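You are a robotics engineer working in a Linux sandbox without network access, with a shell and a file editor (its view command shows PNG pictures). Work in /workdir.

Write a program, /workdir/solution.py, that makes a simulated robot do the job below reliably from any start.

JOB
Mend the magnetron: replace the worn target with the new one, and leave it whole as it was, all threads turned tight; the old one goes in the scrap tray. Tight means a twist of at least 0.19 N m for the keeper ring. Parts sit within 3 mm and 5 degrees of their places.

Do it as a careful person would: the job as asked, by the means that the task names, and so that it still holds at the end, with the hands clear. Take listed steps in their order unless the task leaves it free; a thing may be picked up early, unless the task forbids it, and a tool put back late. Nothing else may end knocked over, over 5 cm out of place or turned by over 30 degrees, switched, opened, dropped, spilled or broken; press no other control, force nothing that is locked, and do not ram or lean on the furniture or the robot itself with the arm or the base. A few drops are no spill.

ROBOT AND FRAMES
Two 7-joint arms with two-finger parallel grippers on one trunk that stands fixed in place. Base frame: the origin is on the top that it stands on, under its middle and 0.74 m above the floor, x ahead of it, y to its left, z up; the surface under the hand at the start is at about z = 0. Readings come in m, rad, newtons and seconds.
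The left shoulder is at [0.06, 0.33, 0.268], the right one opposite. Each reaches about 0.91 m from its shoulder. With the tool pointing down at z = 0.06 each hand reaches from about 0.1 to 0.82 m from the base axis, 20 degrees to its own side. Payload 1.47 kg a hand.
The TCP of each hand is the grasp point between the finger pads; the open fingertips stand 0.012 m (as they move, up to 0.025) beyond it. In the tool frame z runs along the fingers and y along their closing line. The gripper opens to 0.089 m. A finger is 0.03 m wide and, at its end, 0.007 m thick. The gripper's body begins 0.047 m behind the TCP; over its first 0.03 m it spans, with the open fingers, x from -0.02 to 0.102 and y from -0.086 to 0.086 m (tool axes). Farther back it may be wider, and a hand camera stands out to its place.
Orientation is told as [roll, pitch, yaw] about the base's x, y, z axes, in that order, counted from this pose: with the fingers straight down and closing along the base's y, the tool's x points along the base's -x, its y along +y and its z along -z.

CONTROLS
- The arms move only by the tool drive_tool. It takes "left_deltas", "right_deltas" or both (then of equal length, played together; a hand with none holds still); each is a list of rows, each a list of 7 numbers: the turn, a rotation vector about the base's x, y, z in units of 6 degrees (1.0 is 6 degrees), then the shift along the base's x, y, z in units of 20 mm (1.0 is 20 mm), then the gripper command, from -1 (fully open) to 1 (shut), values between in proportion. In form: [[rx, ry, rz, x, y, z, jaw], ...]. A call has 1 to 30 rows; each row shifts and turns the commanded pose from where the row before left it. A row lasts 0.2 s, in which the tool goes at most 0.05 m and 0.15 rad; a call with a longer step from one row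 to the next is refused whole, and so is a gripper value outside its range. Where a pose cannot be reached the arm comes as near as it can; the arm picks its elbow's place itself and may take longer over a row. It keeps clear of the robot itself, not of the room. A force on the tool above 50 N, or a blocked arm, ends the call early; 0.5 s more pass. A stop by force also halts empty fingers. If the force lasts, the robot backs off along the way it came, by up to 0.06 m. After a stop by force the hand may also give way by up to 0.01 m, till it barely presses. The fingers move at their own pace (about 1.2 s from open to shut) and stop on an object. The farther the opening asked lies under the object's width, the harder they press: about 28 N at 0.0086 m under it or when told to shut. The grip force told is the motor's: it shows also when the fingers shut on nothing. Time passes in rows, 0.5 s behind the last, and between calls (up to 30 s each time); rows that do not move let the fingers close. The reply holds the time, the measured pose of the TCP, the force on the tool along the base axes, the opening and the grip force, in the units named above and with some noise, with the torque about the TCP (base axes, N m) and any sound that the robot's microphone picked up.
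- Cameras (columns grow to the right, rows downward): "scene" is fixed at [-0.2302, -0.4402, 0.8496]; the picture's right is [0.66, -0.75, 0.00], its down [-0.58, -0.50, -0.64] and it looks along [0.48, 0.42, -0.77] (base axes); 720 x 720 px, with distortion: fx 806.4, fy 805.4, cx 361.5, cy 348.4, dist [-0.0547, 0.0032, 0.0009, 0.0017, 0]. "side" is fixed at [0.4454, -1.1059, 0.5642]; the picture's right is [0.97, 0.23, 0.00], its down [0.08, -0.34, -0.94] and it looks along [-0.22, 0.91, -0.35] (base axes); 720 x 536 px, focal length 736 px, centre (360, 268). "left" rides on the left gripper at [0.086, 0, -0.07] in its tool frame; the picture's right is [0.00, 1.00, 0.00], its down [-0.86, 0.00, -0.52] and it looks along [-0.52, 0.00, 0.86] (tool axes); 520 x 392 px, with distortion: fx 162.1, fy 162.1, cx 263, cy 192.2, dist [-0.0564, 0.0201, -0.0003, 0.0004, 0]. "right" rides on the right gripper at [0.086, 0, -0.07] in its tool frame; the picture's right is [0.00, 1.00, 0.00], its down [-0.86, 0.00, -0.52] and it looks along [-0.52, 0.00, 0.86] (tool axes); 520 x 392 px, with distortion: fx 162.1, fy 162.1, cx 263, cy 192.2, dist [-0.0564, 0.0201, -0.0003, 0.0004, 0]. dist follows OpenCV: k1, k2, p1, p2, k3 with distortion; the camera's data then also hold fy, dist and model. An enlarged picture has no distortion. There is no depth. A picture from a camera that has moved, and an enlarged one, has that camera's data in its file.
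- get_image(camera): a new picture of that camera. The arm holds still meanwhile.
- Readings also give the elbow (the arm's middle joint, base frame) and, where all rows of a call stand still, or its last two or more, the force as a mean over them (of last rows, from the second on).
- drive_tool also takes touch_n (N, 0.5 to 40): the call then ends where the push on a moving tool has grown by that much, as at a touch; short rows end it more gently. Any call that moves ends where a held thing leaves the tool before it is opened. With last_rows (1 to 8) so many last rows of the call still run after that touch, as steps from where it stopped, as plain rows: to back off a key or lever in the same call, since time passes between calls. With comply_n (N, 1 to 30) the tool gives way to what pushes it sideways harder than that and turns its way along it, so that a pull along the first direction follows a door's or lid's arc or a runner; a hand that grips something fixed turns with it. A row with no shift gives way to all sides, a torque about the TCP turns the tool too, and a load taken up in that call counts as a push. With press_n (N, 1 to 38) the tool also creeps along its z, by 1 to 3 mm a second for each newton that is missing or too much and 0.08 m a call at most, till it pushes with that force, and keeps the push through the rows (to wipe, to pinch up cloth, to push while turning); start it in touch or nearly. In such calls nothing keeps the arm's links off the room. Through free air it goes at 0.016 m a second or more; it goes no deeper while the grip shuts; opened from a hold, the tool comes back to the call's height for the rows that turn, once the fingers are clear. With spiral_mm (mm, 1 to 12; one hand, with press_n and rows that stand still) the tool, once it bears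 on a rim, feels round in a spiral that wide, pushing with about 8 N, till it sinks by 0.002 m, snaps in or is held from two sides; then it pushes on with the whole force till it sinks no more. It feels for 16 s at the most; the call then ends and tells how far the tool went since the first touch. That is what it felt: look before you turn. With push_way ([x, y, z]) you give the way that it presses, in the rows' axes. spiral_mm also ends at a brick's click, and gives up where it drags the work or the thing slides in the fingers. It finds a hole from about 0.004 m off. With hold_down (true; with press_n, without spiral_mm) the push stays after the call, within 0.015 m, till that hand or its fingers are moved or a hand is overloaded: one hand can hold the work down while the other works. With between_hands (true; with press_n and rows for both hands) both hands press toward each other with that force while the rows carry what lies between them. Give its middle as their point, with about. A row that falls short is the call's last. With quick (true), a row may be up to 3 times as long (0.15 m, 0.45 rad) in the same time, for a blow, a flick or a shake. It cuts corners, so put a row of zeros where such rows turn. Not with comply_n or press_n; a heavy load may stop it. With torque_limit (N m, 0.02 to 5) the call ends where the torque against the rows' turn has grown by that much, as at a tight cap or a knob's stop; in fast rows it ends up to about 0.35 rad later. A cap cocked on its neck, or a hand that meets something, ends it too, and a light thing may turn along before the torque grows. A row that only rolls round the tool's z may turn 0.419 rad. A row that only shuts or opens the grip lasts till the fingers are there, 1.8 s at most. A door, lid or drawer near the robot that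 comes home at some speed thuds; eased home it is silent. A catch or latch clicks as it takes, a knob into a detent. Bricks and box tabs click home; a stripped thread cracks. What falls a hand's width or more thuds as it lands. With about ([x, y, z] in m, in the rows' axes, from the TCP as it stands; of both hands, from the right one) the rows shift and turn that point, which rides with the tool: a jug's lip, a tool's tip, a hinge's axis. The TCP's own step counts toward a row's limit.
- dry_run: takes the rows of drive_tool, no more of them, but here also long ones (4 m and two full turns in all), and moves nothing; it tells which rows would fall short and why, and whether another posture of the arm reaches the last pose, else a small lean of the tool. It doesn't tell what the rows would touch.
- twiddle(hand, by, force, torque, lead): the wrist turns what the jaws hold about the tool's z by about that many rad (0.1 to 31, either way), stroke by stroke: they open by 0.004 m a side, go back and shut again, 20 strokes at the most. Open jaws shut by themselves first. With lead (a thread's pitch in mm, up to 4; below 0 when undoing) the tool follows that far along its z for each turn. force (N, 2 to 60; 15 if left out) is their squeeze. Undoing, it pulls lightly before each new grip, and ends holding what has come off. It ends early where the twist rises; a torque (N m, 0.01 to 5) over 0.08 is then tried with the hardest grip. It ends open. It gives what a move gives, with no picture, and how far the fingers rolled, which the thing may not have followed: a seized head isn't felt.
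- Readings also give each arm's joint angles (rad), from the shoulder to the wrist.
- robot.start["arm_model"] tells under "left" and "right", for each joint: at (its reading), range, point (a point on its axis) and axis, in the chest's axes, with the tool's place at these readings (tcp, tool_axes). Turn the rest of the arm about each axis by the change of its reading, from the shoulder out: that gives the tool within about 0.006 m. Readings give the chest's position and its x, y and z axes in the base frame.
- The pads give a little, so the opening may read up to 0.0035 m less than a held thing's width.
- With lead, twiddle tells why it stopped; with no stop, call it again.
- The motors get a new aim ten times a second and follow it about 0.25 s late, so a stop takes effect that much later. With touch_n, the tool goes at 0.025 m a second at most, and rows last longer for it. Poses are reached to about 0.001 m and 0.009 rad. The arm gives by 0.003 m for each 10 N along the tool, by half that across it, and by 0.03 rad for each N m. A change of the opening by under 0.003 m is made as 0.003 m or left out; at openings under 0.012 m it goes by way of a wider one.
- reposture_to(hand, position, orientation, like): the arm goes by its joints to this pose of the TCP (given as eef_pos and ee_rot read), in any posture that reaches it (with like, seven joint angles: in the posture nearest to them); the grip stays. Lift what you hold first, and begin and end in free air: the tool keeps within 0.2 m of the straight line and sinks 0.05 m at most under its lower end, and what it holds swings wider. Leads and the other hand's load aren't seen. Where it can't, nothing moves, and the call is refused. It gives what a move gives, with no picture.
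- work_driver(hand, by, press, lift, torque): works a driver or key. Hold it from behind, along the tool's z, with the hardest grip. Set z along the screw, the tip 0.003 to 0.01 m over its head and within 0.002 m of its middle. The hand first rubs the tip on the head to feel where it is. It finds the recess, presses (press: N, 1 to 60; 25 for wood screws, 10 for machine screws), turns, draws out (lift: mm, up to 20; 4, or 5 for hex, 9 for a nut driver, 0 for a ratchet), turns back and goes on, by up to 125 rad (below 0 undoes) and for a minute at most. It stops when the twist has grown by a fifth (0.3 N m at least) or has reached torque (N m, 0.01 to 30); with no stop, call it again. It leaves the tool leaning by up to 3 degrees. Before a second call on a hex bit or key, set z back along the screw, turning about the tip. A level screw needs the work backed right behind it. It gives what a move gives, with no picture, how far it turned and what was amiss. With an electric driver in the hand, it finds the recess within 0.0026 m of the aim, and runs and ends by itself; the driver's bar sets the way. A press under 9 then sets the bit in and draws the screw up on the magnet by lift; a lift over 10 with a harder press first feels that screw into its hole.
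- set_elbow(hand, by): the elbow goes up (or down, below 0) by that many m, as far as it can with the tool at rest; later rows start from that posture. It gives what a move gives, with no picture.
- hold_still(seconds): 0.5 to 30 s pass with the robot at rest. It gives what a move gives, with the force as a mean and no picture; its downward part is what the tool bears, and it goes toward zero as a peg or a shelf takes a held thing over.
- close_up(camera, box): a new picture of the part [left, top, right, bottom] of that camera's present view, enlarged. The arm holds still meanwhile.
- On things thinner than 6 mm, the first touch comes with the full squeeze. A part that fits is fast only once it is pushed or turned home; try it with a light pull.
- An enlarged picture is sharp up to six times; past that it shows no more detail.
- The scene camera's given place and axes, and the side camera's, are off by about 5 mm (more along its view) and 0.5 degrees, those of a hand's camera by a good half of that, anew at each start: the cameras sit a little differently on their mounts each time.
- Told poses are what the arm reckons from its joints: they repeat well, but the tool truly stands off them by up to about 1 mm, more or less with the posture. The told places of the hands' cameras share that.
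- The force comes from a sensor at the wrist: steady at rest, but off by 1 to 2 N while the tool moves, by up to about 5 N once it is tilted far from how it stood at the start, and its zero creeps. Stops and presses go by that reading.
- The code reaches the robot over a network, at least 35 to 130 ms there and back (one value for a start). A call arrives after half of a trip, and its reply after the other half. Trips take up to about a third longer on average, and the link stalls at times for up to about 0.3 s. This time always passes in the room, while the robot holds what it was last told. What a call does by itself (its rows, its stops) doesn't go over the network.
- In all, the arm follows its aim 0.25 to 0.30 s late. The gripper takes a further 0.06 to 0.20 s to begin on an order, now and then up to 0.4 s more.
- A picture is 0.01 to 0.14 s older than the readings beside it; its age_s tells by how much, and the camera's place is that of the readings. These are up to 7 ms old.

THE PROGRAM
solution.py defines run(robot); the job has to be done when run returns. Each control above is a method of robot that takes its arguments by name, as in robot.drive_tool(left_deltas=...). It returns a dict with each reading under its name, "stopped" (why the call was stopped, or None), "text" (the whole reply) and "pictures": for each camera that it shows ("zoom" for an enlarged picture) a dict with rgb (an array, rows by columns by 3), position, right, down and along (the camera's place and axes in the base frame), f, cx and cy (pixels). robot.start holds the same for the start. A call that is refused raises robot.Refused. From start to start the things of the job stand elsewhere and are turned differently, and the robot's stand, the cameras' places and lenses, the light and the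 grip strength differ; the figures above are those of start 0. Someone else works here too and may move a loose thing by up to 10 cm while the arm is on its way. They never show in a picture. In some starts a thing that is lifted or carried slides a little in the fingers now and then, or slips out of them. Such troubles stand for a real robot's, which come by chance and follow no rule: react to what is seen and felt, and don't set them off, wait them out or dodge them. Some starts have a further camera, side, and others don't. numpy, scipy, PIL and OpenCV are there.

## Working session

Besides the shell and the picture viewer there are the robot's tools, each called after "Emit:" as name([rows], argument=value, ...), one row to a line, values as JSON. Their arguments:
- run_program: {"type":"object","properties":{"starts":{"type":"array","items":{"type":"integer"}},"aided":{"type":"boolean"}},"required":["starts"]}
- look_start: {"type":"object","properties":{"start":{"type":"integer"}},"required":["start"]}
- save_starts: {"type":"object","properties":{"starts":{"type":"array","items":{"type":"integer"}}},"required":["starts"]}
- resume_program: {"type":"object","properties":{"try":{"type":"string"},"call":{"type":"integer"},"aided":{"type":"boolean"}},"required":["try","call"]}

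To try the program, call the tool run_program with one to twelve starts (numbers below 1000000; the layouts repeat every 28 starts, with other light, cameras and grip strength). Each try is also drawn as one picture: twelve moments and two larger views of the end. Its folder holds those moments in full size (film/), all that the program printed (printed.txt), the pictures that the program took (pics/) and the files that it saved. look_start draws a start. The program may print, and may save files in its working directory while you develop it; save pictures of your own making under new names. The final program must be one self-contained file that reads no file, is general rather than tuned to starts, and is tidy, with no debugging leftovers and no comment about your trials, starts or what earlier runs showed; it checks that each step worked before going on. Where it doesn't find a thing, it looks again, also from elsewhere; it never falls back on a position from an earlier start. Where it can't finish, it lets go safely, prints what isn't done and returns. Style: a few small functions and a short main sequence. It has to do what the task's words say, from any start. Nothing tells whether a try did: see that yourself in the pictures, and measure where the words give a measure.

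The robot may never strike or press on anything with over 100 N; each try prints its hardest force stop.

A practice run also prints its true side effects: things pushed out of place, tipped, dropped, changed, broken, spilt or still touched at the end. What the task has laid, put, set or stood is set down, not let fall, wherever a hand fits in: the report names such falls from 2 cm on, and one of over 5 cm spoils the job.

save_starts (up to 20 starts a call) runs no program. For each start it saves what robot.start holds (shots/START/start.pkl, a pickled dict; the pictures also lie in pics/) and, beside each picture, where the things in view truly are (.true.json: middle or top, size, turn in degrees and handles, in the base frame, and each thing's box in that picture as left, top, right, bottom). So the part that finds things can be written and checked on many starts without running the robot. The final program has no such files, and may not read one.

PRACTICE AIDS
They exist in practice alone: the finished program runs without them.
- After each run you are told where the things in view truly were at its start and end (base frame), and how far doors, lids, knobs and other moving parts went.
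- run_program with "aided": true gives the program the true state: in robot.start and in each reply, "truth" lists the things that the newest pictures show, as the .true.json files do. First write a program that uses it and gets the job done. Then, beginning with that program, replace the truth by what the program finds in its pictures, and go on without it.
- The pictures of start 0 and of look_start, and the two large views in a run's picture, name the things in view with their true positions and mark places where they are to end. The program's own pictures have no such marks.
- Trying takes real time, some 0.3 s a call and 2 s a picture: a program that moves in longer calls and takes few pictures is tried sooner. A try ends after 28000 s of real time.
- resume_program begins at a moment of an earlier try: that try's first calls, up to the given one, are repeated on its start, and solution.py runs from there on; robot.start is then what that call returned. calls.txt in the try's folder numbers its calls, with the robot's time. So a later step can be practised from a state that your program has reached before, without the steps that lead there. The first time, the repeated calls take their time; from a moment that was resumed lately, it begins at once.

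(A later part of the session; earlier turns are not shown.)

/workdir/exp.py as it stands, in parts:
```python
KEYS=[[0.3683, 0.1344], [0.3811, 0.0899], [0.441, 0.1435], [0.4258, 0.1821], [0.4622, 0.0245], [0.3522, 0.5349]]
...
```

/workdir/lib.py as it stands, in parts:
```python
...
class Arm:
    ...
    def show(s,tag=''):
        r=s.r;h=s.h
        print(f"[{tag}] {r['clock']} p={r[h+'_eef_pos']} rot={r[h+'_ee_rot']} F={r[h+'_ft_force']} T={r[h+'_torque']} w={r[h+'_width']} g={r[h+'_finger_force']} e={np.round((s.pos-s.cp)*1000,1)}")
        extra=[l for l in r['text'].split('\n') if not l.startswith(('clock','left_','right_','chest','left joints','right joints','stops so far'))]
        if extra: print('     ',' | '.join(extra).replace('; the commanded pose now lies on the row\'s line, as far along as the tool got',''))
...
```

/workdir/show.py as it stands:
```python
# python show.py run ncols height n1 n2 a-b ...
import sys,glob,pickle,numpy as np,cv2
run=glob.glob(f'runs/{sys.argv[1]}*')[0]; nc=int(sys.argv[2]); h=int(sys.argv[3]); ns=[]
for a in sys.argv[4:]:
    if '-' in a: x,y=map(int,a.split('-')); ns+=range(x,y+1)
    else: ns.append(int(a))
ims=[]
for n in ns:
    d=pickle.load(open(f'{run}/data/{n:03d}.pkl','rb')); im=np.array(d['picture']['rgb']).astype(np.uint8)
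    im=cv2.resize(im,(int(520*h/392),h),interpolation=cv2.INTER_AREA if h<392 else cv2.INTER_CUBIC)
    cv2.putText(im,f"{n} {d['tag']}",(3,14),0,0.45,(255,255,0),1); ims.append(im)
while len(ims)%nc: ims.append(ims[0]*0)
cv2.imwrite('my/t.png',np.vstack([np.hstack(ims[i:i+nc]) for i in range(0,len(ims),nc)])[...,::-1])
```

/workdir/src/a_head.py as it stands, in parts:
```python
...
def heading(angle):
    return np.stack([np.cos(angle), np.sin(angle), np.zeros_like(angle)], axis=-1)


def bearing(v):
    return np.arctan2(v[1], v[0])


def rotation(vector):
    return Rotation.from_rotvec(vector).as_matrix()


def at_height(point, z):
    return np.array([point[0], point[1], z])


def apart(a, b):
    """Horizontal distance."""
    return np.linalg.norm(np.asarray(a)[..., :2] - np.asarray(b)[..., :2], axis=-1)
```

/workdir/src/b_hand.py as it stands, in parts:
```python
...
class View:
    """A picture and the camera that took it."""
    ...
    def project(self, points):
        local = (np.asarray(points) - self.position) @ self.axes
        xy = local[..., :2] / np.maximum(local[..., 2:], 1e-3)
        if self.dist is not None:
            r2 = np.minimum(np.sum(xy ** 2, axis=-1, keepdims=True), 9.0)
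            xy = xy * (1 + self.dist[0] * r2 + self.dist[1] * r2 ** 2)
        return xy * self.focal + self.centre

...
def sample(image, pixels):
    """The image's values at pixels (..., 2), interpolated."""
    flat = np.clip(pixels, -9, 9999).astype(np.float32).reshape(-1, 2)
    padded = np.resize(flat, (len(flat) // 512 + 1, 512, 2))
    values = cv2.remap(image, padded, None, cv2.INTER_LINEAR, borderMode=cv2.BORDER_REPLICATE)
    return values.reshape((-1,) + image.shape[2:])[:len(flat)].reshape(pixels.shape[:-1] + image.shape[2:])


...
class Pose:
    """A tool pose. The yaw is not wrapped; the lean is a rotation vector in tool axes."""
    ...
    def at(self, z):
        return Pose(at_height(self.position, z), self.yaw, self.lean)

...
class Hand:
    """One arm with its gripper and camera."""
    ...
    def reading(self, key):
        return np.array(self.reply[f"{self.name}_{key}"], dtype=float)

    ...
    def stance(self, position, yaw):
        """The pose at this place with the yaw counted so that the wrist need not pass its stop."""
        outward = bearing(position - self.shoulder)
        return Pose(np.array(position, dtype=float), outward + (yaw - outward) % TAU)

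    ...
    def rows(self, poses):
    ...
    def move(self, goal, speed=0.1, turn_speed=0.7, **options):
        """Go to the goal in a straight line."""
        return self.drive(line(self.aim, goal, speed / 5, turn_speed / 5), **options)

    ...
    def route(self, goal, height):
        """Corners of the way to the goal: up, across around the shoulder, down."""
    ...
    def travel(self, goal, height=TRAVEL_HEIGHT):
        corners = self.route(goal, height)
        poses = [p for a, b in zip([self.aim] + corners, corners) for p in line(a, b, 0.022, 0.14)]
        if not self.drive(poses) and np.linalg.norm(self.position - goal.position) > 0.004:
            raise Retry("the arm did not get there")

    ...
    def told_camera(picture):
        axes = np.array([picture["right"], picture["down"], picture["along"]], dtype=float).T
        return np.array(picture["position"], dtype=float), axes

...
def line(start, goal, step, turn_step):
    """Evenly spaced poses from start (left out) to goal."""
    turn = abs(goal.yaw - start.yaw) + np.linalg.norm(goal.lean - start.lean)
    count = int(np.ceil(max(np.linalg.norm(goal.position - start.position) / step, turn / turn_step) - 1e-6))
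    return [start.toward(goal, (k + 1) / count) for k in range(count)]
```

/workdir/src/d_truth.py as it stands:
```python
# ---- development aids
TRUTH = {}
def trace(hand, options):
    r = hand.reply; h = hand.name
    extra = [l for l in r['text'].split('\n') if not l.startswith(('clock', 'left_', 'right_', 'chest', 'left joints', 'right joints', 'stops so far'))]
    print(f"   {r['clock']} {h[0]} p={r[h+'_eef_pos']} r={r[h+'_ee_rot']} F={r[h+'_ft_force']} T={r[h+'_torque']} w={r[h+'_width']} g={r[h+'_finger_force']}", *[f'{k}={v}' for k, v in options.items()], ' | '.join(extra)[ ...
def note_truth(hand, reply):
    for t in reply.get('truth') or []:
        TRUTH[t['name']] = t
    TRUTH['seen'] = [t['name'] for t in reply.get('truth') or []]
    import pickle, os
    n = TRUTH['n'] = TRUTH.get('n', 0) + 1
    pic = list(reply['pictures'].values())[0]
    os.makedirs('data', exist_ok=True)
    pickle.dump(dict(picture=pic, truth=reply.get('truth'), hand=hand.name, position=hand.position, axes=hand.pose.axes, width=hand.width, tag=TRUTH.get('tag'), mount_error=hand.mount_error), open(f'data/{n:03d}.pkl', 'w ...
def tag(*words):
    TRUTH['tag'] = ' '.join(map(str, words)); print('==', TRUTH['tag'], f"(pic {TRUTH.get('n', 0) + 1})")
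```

```bash
cd /workdir; cat > rmap.py <<'E'
import pickle,glob,sys,numpy as np
maps=[]
for f in sorted(glob.glob(f'runs/{sys.argv[1]}*/reach.pkl')):
    name,rel,res=pickle.load(open(f,'rb'))
    xs=sorted({k[0] for k in res}); ys=sorted({k[1] for k in res},reverse=True)
    L=[f'{name} {rel:.1f}'.ljust(18)]
    for y in ys:
        s=''
        for x in xs:
            t=res.get((x,y))
            c=' ' if t is None else '.' if 'every row' in t else 'b' if "robot's body" in t else 'a' if 'other arm' in t else 's' if 'itself' in t else 'r'
            if t and 'another posture' in t: c=c.upper()
            s+=c
        L.append(f'{y:5.2f} {s} ')
    maps.append(L)
for row in zip(*maps): print('|'.join(row))
import collections,re
print(collections.Counter(re.sub(r'[-\d.]+','#',t)[:170] for t in res.values()).most_common(8))
E
python rmap.py 014
```

```text
left 1.7          |left 3.1          |left 4.6          |right 1.7         |right 3.1         |right 4.6         
 0.48 bbRB....... | 0.48 RRR........ | 0.48 BBR........ | 0.48 BBRB....... | 0.48 RRR........ | 0.48 bbR........ 
 0.45  bbbB...... | 0.45  BRRR...... | 0.45  bbbR...... | 0.45  bbbR...... | 0.45  BRRR...... | 0.45  bbbR...... 
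 0.42    bbB..... | 0.42    bR...... | 0.42    bb...... | 0.42    bbB..... | 0.42    bR...... | 0.42    bb...... 
 0.39     br..... | 0.39     RR..... | 0.39     br..... | 0.39     br..... | 0.39     RR..... | 0.39     br..... 
 0.36     bb..... | 0.36     bR..... | 0.36     bb..... | 0.36     bb..... | 0.36     bR..... | 0.36     bb..... 
 0.33     bb..... | 0.33     bR..... | 0.33     bb..... | 0.33     bb..... | 0.33     bR..... | 0.33     bb..... 
 0.30     bb..... | 0.30     bR..... | 0.30     bb..... | 0.30     bb..... | 0.30     bR..... | 0.30     bb..... 
 0.27     br..... | 0.27     RR..... | 0.27     br..... | 0.27     br..... | 0.27     RR..... | 0.27     br..... 
 0.24    bbB..... | 0.24    BRB..... | 0.24    bb...... | 0.24    bbb..... | 0.24    BR...... | 0.24    bb...... 
 0.21 bbbbB...... | 0.21 bBRRR...... | 0.21 bbbbR...... | 0.21 bbbbR...... | 0.21 bBRRR...... | 0.21 bbbbR...... 
 0.18 bBRB....... | 0.18 RRRB....... | 0.18 BBR........ | 0.18 bBRB....... | 0.18 RRR........ | 0.18 bBR........ 
 0.15 ........... | 0.15 B.......... | 0.15 ........... | 0.15 B.......... | 0.15 B.......... | 0.15 ........... 
 0.12 ........... | 0.12 ........... | 0.12 ........... | 0.12 ........... | 0.12 ........... | 0.12 ........... 
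 0.09 ........... | 0.09 ........... | 0.09 ........... | 0.09 ........... | 0.09 ........... | 0.09 ........... 
 0.06  .......... | 0.06  .......... | 0.06  .......... | 0.06  .......... | 0.06  .......... | 0.06  .......... 
 0.03  bb........ | 0.03  b......... | 0.03  .......... | 0.03  .......... | 0.03  b......... | 0.03  bb........ 
-0.00  bb........ |-0.00  b......... |-0.00  .......... |-0.00  .......... |-0.00  b......... |-0.00  bb........ 
-0.03  .......... |-0.03  b......... |-0.03  .......... |-0.03  .......... |-0.03  b......... |-0.03  .......... 
-0.06  .......... |-0.06  .......... |-0.06  .......... |-0.06  .......... |-0.06  .......... |-0.06  .......... 
-0.09 ........... |-0.09 ........... |-0.09 ........... |-0.09 ........... |-0.09 ........... |-0.09 ........... 
-0.12 ........... |-0.12 A.......... |-0.12 ........... |-0.12 ........... |-0.12 A.......... |-0.12 ........... 
-0.15 ........... |-0.15 AA......... |-0.15 A.......... |-0.15 A.......... |-0.15 AA......... |-0.15 ........... 
-0.18 aAAA....... |-0.18 aa......... |-0.18 aA......... |-0.18 aA......... |-0.18 aa......... |-0.18 a.......... 
-0.21  aAAA...... |-0.21  aa........ |-0.21  aa........ |-0.21  aa........ |-0.21  aa........ |-0.21  aAA.AA.... 
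-0.24    aaa..... |-0.24    a....... |-0.24    b....... |-0.24    a....... |-0.24    a....... |-0.24    aaaAA... 
-0.27     aa..... |-0.27     ab..... |-0.27     ....... |-0.27     ....... |-0.27     ab..... |-0.27     aaAA... 
-0.30     aaA.... |-0.30     aa..... |-0.30     a...... |-0.30     a...... |-0.30     aa..... |-0.30     aaAA... 
-0.33     aa...RR |-0.33     aa...RR |-0.33     a....RR |-0.33     a....RR |-0.33     aa...RR |-0.33     aaAA.RR 
-0.36     aaRRrrr |-0.36     aaRRrrr |-0.36     a.RRrrr |-0.36     a.RRrrr |-0.36     aaRRrrr |-0.36     aaaArrr 
-0.39     aarrrrr |-0.39     arrrrrr |-0.39     arrrrrr |-0.39     arrrrrr |-0.39     arrrrrr |-0.39     aaaaarr 
-0.42    aaarrrrr |-0.42    aarrrrrr |-0.42    aarrrrrr |-0.42    aarrrrrr |-0.42    aarrrrrr |-0.42    aaaaaarr 
-0.45 aaaaaarrrrr |-0.45 aaaaarrrrrr |-0.45 aaaarrrrrrr |-0.45 aaaarrrrrrr |-0.45 aaaaarrrrrr |-0.45 aaaaaaaaarr 
[('every row is in reach', 202), ('right hand would fall short: row #, #, #, # (row #: the arm would meet the other arm; short by # m and # rad; no clear posture reaches the last pose from here)', 15), ("right hand would fall short: row # (row #: the arm would meet the robot's body; short by # m and # rad; no clear posture reaches the last pose from here; it does with the", 14), ("right hand would fall short: row #, # (row #: the arm would meet the robot's body; short by # m and # rad; no clear posture reaches the last pose from here)", 7), ('right hand would fall short: row #, #, # (row #: the arm would meet the other arm; short by # m and # rad; no clear posture reaches the last pose from here; it does with ', 7), ('right hand would fall short: row #, #, #, # (row #: the arm would meet the other arm; short by # m and # rad; no clear posture reaches the last pose from here; it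 does wi', 6), ('right hand would fall short: row #, #, # (row #: the arm would meet the other arm; short by # m and # rad; another posture of the arm reaches the last pose)', 6), ("right hand would fall short: row #, # (row #: the arm would meet the robot's body; short by # m and # rad; no clear posture reaches the last pose from here; it does with ", 5)]
```

```bash
cd /workdir && python - <<'E'
import pickle
keys=[tuple(pickle.load(open(f'/workdir/shots/{s}/start.pkl','rb'))['left_eef_pos'][:2]) for s in (0,1,2,3,8,10)]
open('exp.py','w').write(f'KEYS={[list(map(float,k)) for k in keys]}\n'+'''
import pickle
def trace(*a): pass
HARD=[(0.067,-0.162),(0.07,-0.175),(0.173,-0.243),(0.207,-0.378),(0.242,-0.319),(0.139,-0.171),(0.16,-0.17),(0.16,-0.236)]
def elbow(h,by):
    t=h.reply['clock']; h.reply=h.robot.set_elbow(hand=h.name,by=by)
    print('  elbow',by,h.reading('joint angles'),h.reading('elbow'),round(h.reply['clock']-t,1),np.round(1000*(h.position-h.aim.position),1),[l for l in h.reply['text'].split('\\n') if not l.startswith(('clock','left','right','chest'))])
def code(t): 
    c='.' if 'every row' in t else 'b' if "robot's body" in t else 'a' if 'other arm' in t else 's' if 'itself' in t else 'r'
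    return c.upper() if 'another posture' in t else c
def yaws(hand,p,H=0.175):
    s=''
    for rel in np.radians(np.arange(30,331,30)):
        goal=hand.stance(p,bearing(p-hand.shoulder)+rel)
        try: s+=code(hand.robot.dry_run(**hand.rows(hand.route(goal,H)))['text'])
        except hand.robot.Refused as e: s+='!'
    return s
def park(idle,az,r=0.52,z=0.34):
    out=idle.side*az
    idle.travel(Pose(at_height(idle.shoulder+r*heading(out),z),idle.aim.yaw+out-bearing(idle.position-idle.shoulder)),z)
    elbow(idle,0.3)
def run(robot):
    k=int(np.argmin([apart(q,robot.start['left_eef_pos']) for q in KEYS]))
    L,R=Hand(robot,'left'),Hand(robot,'right')
    if k<3:
        park(R,[1.57,1.57,1.0][k])
        if k==1: park(R,2.3)
        L.opening=0.054
        p=np.array([0.28,0.0,0.31]); L.travel(L.stance(p,bearing(p-L.shoulder)+np.pi),0.31); L.move(L.aim.at(0.175)); elbow(L,0.3)
        for q in HARD: print(q,yaws(L,at_height(q,0.052 if q[0]!=0.16 else 0.08)),yaws(L,at_height(q,0.052),0.11))
    else:
        park(L,1.57); R.opening=0.054
        for q in [HARD[0:2],HARD[2:3]+HARD[6:7],HARD[3:4]][k-3]:
            p=at_height(q,0.052); out=bearing(p-R.shoulder)
            R.travel(R.stance(at_height(R.shoulder+0.25*heading(out),0.31),out+np.pi),0.31); elbow(R,0.3)
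            print(q,'far',yaws(R,p))
            try: R.travel(R.stance(at_height(q,0.2),out+np.pi),0.2)
            except Retry: print('no hover',R.reply['text'][:200])
            print(R.reading('joint angles'),yaws(R,p))
            for i in range(4):
                elbow(R,-0.06); print(yaws(R,p))
''')
E
cat src/a_head.py src/b_hand.py src/c_bench.py src/d_truth.py exp.py > solution.py
```

```text
(no output)
```

Emit:
run_program(starts=[0,1,2,3,8,10], aided=true)

```text
start 0: the program ran to its end; ended at 31 s after 182 calls; force stops 0; side effects: none; picture: runs/015_start0/film.png
truly, at the start (base frame, m): new target middle [0.067, -0.162, 0.029], turned -67.0 degrees; chimney middle [0.21, -0.02, 0.087], turned -90.0 degrees; ground shield middle [0.21, -0.02, 0.057], turned -90.0 degrees; shutter middle [0.21, -0.045, 0.116], turned -90.0 degrees; head scrap top [0.215, 0.18, 0.004], turned -90.0 degrees; leaflet middle [0.502, -0.114, 0.133], turned -93.0 degrees; scrap tray middle [0.215, 0.18, 0.013], turned -90.0 degrees; glove box middle [0.515, 0.4, 0.035], turned -86.0 degrees; target stand middle [0.067, -0.162, 0.013], turned -67.0 degrees
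truly, at the end (base frame, m): new target middle [0.067, -0.162, 0.029], turned -67.0 degrees; chimney middle [0.21, -0.02, 0.087], turned -90.0 degrees; ground shield middle [0.21, -0.02, 0.057], turned -90.0 degrees; shutter middle [0.21, -0.045, 0.116], turned -90.0 degrees; head scrap top [0.215, 0.18, 0.004], turned -90.0 degrees; scrap tray middle [0.215, 0.18, 0.013], turned -90.0 degrees; leaflet middle [0.502, -0.114, 0.133], turned -93.0 degrees; target stand middle [0.067, -0.162, 0.013], turned -67.0 degrees
  elbow 0.3 [ 0.867 -0.199 -2.342  1.541 -0.145  1.461 -2.639] [ 0.028  -0.4262  0.548 ] 1.9 [-0.  -0.1  0.5] []
  elbow 0.3 [ 0.812 -0.18   0.169  2.393  0.031  0.925 -0.023] [0.053 0.325 0.566] 0.9 [-0.4 -0.2  0. ] []
(0.067, -0.162) ....Aa..... .....a.....
(0.07, -0.175) ...Aaa..... ....ba.....
(0.173, -0.243) a.aaa.a.... b.aab.b....
(0.207, -0.378) aaaRRRRRRRR aarRRRRRRRR
(0.242, -0.319) ..A........ ...........
(0.139, -0.171) ........... ...........
(0.16, -0.17) ........... ...........
(0.16, -0.236) a.aaa.a.... b.aaa.b....

start 1: the program ran to its end; ended at 50 s after 184 calls; force stops 0; side effects: none; picture: runs/015_start1/film.png
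truly, at the start (base frame, m): new target middle [0.139, -0.171, 0.029], turned -102.0 degrees; chimney middle [0.21, -0.02, 0.087], turned -90.0 degrees; ground shield middle [0.21, -0.02, 0.057], turned -90.0 degrees; shutter middle [0.21, -0.045, 0.116], turned -90.0 degrees; head scrap top [0.215, 0.18, 0.004], turned -90.0 degrees; leaflet middle [0.519, -0.125, 0.133], turned -86.0 degrees; scrap tray middle [0.215, 0.18, 0.013], turned -90.0 degrees; target stand middle [0.139, -0.171, 0.013], turned -102.0 degrees
truly, at the end (base frame, m): new target middle [0.139, -0.171, 0.029], turned -102.0 degrees; chimney middle [0.21, -0.02, 0.087], turned -90.0 degrees; ground shield middle [0.21, -0.02, 0.057], turned -90.0 degrees; shutter middle [0.21, -0.045, 0.116], turned -90.0 degrees; head scrap top [0.215, 0.18, 0.004], turned -90.0 degrees; scrap tray middle [0.215, 0.18, 0.013], turned -90.0 degrees; target stand middle [0.139, -0.171, 0.013], turned -102.0 degrees; leaflet middle [0.519, -0.125, 0.133], turned -86.0 degrees
  elbow 0.3 [ 0.691 -0.26  -2.114  1.532 -0.222  1.478 -2.646] [ 0.0109 -0.429   0.544 ] 1.9 [-0.6 -0.1 -0.4] []
  elbow 0.3 [ 0.182 -0.194 -2.395  1.539 -0.129  1.461 -2.716] [-0.026  -0.3822  0.548 ] 1.0 [-0.   0.4 -0.4] []
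  elbow 0.3 [ 0.497 -0.197  0.473  2.389  0.11   0.932 -0.087] [0.038 0.315 0.565] 1.0 [-0.1  0.  -0.3] []
(0.067, -0.162) aaaaaaaaaaa aaaaaaaaaaa
(0.07, -0.175) aaaaaaaaaaa aaaaaaaaaaa
(0.173, -0.243) aAaaa.a.... b.aaa.b....
(0.207, -0.378) aaaRRRRRRRR aaaRRRRRRRR
(0.242, -0.319) ........... ...........
(0.139, -0.171) ..AAA...... ...........
(0.16, -0.17) ..AA....... ...........
(0.16, -0.236) aAaaa.a.AA. b.baa.b....

start 2: the program ran to its end; ended at 27 s after 181 calls; force stops 0; side effects: none; picture: runs/015_start2/film.png
truly, at the start (base frame, m): new target middle [0.07, -0.175, 0.029], turned -68.0 degrees; chimney middle [0.21, -0.02, 0.087], turned -90.0 degrees; ground shield middle [0.21, -0.02, 0.057], turned -90.0 degrees; shutter middle [0.21, -0.045, 0.116], turned -90.0 degrees; head scrap top [0.215, 0.18, 0.004], turned -90.0 degrees; leaflet middle [0.505, -0.057, 0.133], turned -103.0 degrees; scrap tray middle [0.215, 0.18, 0.013], turned -90.0 degrees; glove box middle [0.515, 0.4, 0.035], turned -86.0 degrees
truly, at the end (base frame, m): new target middle [0.07, -0.175, 0.029], turned -68.0 degrees; chimney middle [0.21, -0.02, 0.087], turned -90.0 degrees; ground shield middle [0.21, -0.02, 0.057], turned -90.0 degrees; shutter middle [0.21, -0.045, 0.116], turned -90.0 degrees; head scrap top [0.215, 0.18, 0.004], turned -90.0 degrees; leaflet middle [0.505, -0.057, 0.133], turned -103.0 degrees; scrap tray middle [0.215, 0.18, 0.013], turned -90.0 degrees; target stand middle [0.07, -0.175, 0.013], turned -68.0 degrees; wash bottle middle [0.517, -0.586, 0.115], turned 60.0 degrees
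  elbow 0.3 [ 1.265 -0.246 -2.128  1.541 -0.204  1.468 -2.512] [ 0.0731 -0.4371  0.5453] 1.4 [0.  0.2 0.1] []
  elbow 0.3 [ 1.196 -0.182 -0.204  2.393 -0.049  0.925  0.038] [0.0689 0.336  0.5658] 0.9 [-0.2 -0.4  0.1] []
(0.067, -0.162) ....Aa..... .....a.....
(0.07, -0.175) ....aa..... ....aa.....
(0.173, -0.243) a.aaa.a.... b.aab.b....
(0.207, -0.378) aaaRRRRRRRR aarRRR.RRRR
(0.242, -0.319) .A......... ...........
(0.139, -0.171) ....A...... ...........
(0.16, -0.17) ........... ...........
(0.16, -0.236) a.aaa.a.... b.aaa.b....

start 3: the program ran to its end; ended at 56 s after 149 calls; force stops 0; side effects: none; picture: runs/015_start3/film.png
truly, at the start (base frame, m): new target middle [0.076, -0.137, 0.029], turned -113.0 degrees; chimney middle [0.21, -0.02, 0.087], turned -90.0 degrees; ground shield middle [0.21, -0.02, 0.057], turned -90.0 degrees; shutter middle [0.21, -0.045, 0.116], turned -90.0 degrees; head scrap top [0.215, 0.18, 0.004], turned -90.0 degrees; leaflet middle [0.493, -0.112, 0.133], turned -101.0 degrees; glove box middle [0.515, 0.4, 0.035], turned -86.0 degrees; scrap tray middle [0.215, 0.18, 0.013], turned -90.0 degrees
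truly, at the end (base frame, m): new target middle [0.076, -0.137, 0.029], turned -113.0 degrees; chimney middle [0.21, -0.02, 0.087], turned -90.0 degrees; ground shield middle [0.21, -0.02, 0.057], turned -90.0 degrees; shutter middle [0.21, -0.045, 0.116], turned -90.0 degrees; head scrap top [0.215, 0.18, 0.004], turned -90.0 degrees; target stand middle [0.076, -0.137, 0.013], turned -113.0 degrees; scrap tray middle [0.215, 0.18, 0.013], turned -90.0 degrees; leaflet middle [0.493, -0.112, 0.133], turned -101.0 degrees
  elbow 0.3 [ 0.7   -0.25  -2.129  1.538 -0.209  1.47  -2.608] [0.013  0.4279 0.5448] 1.4 [0.3 0.4 0.1] []
  elbow 0.3 [ 1.096 -0.846  0.283  2.454  0.208  1.515 -0.255] [-0.0378 -0.489   0.5001] 1.2 [-0.   0.1 -0.2] []
(0.067, -0.162) far R..........
[ 1.189 -1.267  0.265  2.925  0.251  1.473 -0.284] R..........
  elbow -0.06 [ 0.717 -1.454  0.553  2.885  0.55   1.672 -0.679] [-0.1741 -0.497   0.3459] 2.7 [-0.4  0.2  0.3] []
R..........
  elbow -0.06 [ 2.525 -1.566 -0.623  2.866 -0.642  1.787  0.834] [ 0.3169 -0.4739  0.312 ] 3.8 [-0.3  0.3  0.2] []
R..........
  elbow -0.06 [ 2.779 -1.744 -0.672  2.833 -0.735  1.979  1.042] [ 0.348  -0.404   0.2581] 2.5 [-0.2  0.1  0.4] []
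R..........
  elbow -0.06 [ 3.054 -1.936 -0.66   2.796 -0.787  2.197  1.264] [ 0.3498 -0.323   0.2019] 2.5 [-0.2  0.2  0.4] []
R..........
  elbow 0.3 [ 1.6   -0.801 -0.061  2.457 -0.045  1.487  0.056] [ 0.0681 -0.5039  0.5099] 1.8 [-0.5 -0.1  0.2] []
(0.07, -0.175) far BRRRRRRRRRr
[ 1.573 -1.297 -0.051  2.95  -0.049  1.491  0.056] BRRRRRRRRRr
  elbow -0.06 [ 1.599 -1.299 -0.07   2.95  -0.068  1.492  0.08 ] [ 0.071  -0.5979  0.3971] 3.4 [ 0.1  0.1 -0.2] []
BRRRRRRRRRr
  elbow -0.06 [ 1.599 -1.299 -0.07   2.95  -0.068  1.492  0.08 ] [ 0.071  -0.5979  0.3971] 3.4 [ 0.1  0.1 -0.2] []
BRRRRRRRRRr
  elbow -0.06 [ 2.094 -1.422 -0.415  2.925 -0.405  1.616  0.504] [ 0.22   -0.5639  0.359 ] 2.8 [ 0.1 -0.1  0.9] []
BRRRRRRRRRr
  elbow -0.06 [ 2.562 -1.66  -0.609  2.876 -0.637  1.874  0.899] [ 0.324  -0.4672  0.285 ] 2.8 [ 0.1  0.2 -0.2] []
BRRRRRRRRRr

start 8: the program ran to its end; ended at 45 s after 149 calls; force stops 0; side effects: none; picture: runs/015_start8/film.png
truly, at the start (base frame, m): new target middle [0.194, -0.143, 0.029], turned -52.0 degrees; chimney middle [0.21, -0.02, 0.087], turned -90.0 degrees; ground shield middle [0.21, -0.02, 0.057], turned -90.0 degrees; shutter middle [0.21, -0.045, 0.116], turned -90.0 degrees; head scrap top [0.215, 0.18, 0.004], turned -90.0 degrees; leaflet middle [0.506, 0.014, 0.133], turned -98.0 degrees; scrap tray middle [0.215, 0.18, 0.013], turned -90.0 degrees; target stand middle [0.194, -0.143, 0.013], turned -52.0 degrees; glove box middle [0.515, 0.4, 0.035], turned -86.0 degrees
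truly, at the end (base frame, m): new target middle [0.194, -0.143, 0.029], turned -52.0 degrees; chimney middle [0.21, -0.02, 0.087], turned -90.0 degrees; ground shield middle [0.21, -0.02, 0.057], turned -90.0 degrees; shutter middle [0.21, -0.045, 0.116], turned -90.0 degrees; head scrap top [0.215, 0.18, 0.004], turned -90.0 degrees; target stand middle [0.194, -0.143, 0.013], turned -52.0 degrees; leaflet middle [0.506, 0.014, 0.133], turned -98.0 degrees; scrap tray middle [0.215, 0.18, 0.013], turned -90.0 degrees
  elbow 0.3 [ 0.651 -0.276 -2.054  1.532 -0.244  1.48  -2.405] [0.0059 0.4291 0.5431] 1.6 [0.2 0.3 0.8] []
  elbow 0.3 [ 0.482 -0.81   0.117  2.459  0.082  1.489 -0.103] [-0.0989 -0.406   0.5079] 0.9 [-0.2 -0.4  0.3] []
(0.173, -0.243) far bRbRRRRRbRb
[ 0.525 -1.382  0.096  2.967  0.093  1.555 -0.117] bRbRRRRRbRb
  elbow -0.06 [ 1.454 -1.576 -0.483  2.925 -0.496  1.768  0.693] [ 0.0499 -0.6241  0.313 ] 2.5 [-0.1 -0.2  0.1] []
bRbRRRRRbRb
  elbow -0.06 [ 1.778 -1.756 -0.581  2.89  -0.625  1.963  0.972] [ 0.1501 -0.6139  0.2571] 2.0 [ 0.1 -0.2  0. ] []
bRbRRRRRbRb
  elbow -0.06 [ 2.124 -1.96  -0.59   2.847 -0.691  2.197  1.265] [ 0.2361 -0.559   0.1968] 2.0 [ 0.1 -0.1  0.1] []
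bRbRRRRRbRb
  elbow -0.06 [ 2.232 -2.018 -0.574  2.833 -0.696  2.269  1.356] [ 0.2571 -0.5358  0.1811] 1.8 [-0.1 -0.3  0.2] []
bRbRRRRRbRb
  elbow 0.3 [ 1.403 -0.838 -0.253  2.456 -0.19   1.508  0.234] [ 0.0419 -0.513   0.5021] 1.8 [0.  0.1 0.2] []
(0.16, -0.17) far R..........
[ 1.321 -1.143 -0.248  2.892 -0.232  1.381  0.251] R..........
  elbow -0.06 [ 1.792 -1.326 -0.572  2.857 -0.555  1.566  0.632] [ 0.1479 -0.5909  0.3819] 2.1 [ 0.   0.4 -0.3] []
R..........
  elbow -0.06 [ 2.1   -1.539 -0.7    2.822 -0.723  1.782  0.881] [ 0.236  -0.5652  0.3168] 2.0 [-0.1  0.1 -0.4] []
R..........
  elbow -0.06 [ 2.342 -1.738 -0.733  2.789 -0.813  1.991  1.075] [ 0.2911 -0.5171  0.258 ] 2.2 [-0.2  0.  -0.3] []
R..........
  elbow -0.06 [ 2.606 -1.944 -0.702  2.752 -0.864  2.224  1.279] [ 0.3242 -0.448   0.198 ] 1.9 [-0.2  0.1 -0.2] []
R..........

start 10: the program ran to its end; ended at 35 s after 76 calls; force stops 0; side effects: none; picture: runs/015_start10/film.png
truly, at the start (base frame, m): new target middle [0.249, -0.22, 0.029], turned -103.0 degrees; chimney middle [0.21, -0.02, 0.087], turned -90.0 degrees; ground shield middle [0.21, -0.02, 0.057], turned -90.0 degrees; shutter middle [0.21, -0.045, 0.116], turned -90.0 degrees; head scrap top [0.215, 0.18, 0.004], turned -90.0 degrees; leaflet middle [0.53, -0.113, 0.133], turned -91.0 degrees; target stand middle [0.249, -0.22, 0.013], turned -103.0 degrees; scrap tray middle [0.215, 0.18, 0.013], turned -90.0 degrees
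truly, at the end (base frame, m): new target middle [0.249, -0.22, 0.029], turned -103.0 degrees; chimney middle [0.21, -0.02, 0.087], turned -90.0 degrees; ground shield middle [0.21, -0.02, 0.057], turned -90.0 degrees; shutter middle [0.21, -0.045, 0.116], turned -90.0 degrees; head scrap top [0.215, 0.18, 0.004], turned -90.0 degrees; target stand middle [0.249, -0.22, 0.013], turned -103.0 degrees; wash bottle middle [0.517, -0.586, 0.115], turned 60.0 degrees; leaflet middle [0.53, -0.113, 0.133], turned -91.0 degrees
  elbow 0.3 [ 0.682 -0.258 -2.1    1.536 -0.222  1.477 -2.346] [0.011  0.4281 0.5449] 1.5 [ 0.7 -0.2  0.3] []
  elbow 0.3 [-0.122 -0.81  -0.127  2.457 -0.091  1.491  0.113] [-0.116  -0.3149  0.508 ] 0.9 [0.  0.3 0. ] []
(0.207, -0.378) far bRRRRRRRRRr
[-0.171 -1.309 -0.106  2.95  -0.103  1.499  0.126] bRRRRRRRRRr
  elbow -0.06 [ 0.429 -1.489 -0.494  2.911 -0.492  1.689  0.639] [-0.192  -0.4718  0.3381] 2.8 [ 0.  -0.1  0.3] []
bRRRRRRRRRr
  elbow -0.06 [ 0.75  -1.672 -0.609  2.876 -0.639  1.885  0.909] [-0.136 -0.554  0.281] 2.5 [0.  0.  0.3] []
bRRRRRRRRRr
  elbow -0.06 [ 1.079 -1.887 -0.635  2.834 -0.726  2.124  1.183] [-0.0499 -0.6021  0.217 ] 2.6 [ 0.1 -0.1  0.4] []
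rRRRRRRRRRr
  elbow -0.06 [ 1.292 -2.018 -0.606  2.806 -0.744  2.278  1.361] [ 0.011  -0.6101  0.18  ] 2.5 [-0.1 -0.1  0.4] []
rRRRRRRRRRr
```

```bash
cd /workdir
cat > dv.py <<'E'
import glob,pickle,numpy as np,cv2
for _f in ('a_head','b_hand','c_bench'): exec(open(f'/workdir/src/{_f}.py').read())
def load(run,n):
    return pickle.load(open(glob.glob(f'/workdir/runs/{run}*')[0]+f'/data/{n:03d}.pkl','rb'))
def loadall(run):
    out=[]
    for f in sorted(glob.glob(glob.glob(f'/workdir/runs/{run}*')[0]+'/data/*.pkl')):
        d=pickle.load(open(f,'rb')); d['n']=int(f[-7:-4]); d['run']=run; out.append(d)
    return out
def mkview(d,e=np.zeros(6)):
    p,a=Hand.told_camera(d['picture']); return View(d['picture'],p+a@e[:3],a@rotation(e[3:]))
def tru(d,name):
    for t in d['truth'] or []:
        if t['name']==name: return t
def ortho(v,c,half,res):
    g=np.arange(-half,half,res); P=np.stack(np.meshgrid(c[0]-g,c[1]-g,[c[2]],indexing='ij'),-1)[:,:,0]
    return sample(v.rgb,v.project(P)).astype(np.uint8)
def save(ims,nc,name='my/t.png'):
    ims=list(ims)
    while len(ims)%nc: ims.append(ims[0]*0)
    cv2.imwrite(name,np.vstack([np.hstack(ims[i:i+nc]) for i in range(0,len(ims),nc)])[...,::-1])
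E
python - <<'E'
from dv import *
ims=[]
for n,z in ((5,0.008),(6,0.008),(7,0.008),(6,0.02)):
    im=ortho(mkview(load('012',n)),[0.21,-0.02,z],0.1,0.2/750).copy()
    for k in range(-4,5):
        u=int(375-k*0.02/0.2*750); cv2.line(im,(u,0),(u,750),(255,255,0),1); cv2.line(im,(0,u),(750,u),(255,255,0),1)
        cv2.putText(im,f'y{k*20}',(u+2,12),0,0.4,(255,0,0)); cv2.putText(im,f'x{k*20}',(2,u-2),0,0.4,(255,0,0))
    ims.append(im)
save(ims,2)
E
```

```text
(no output)
```

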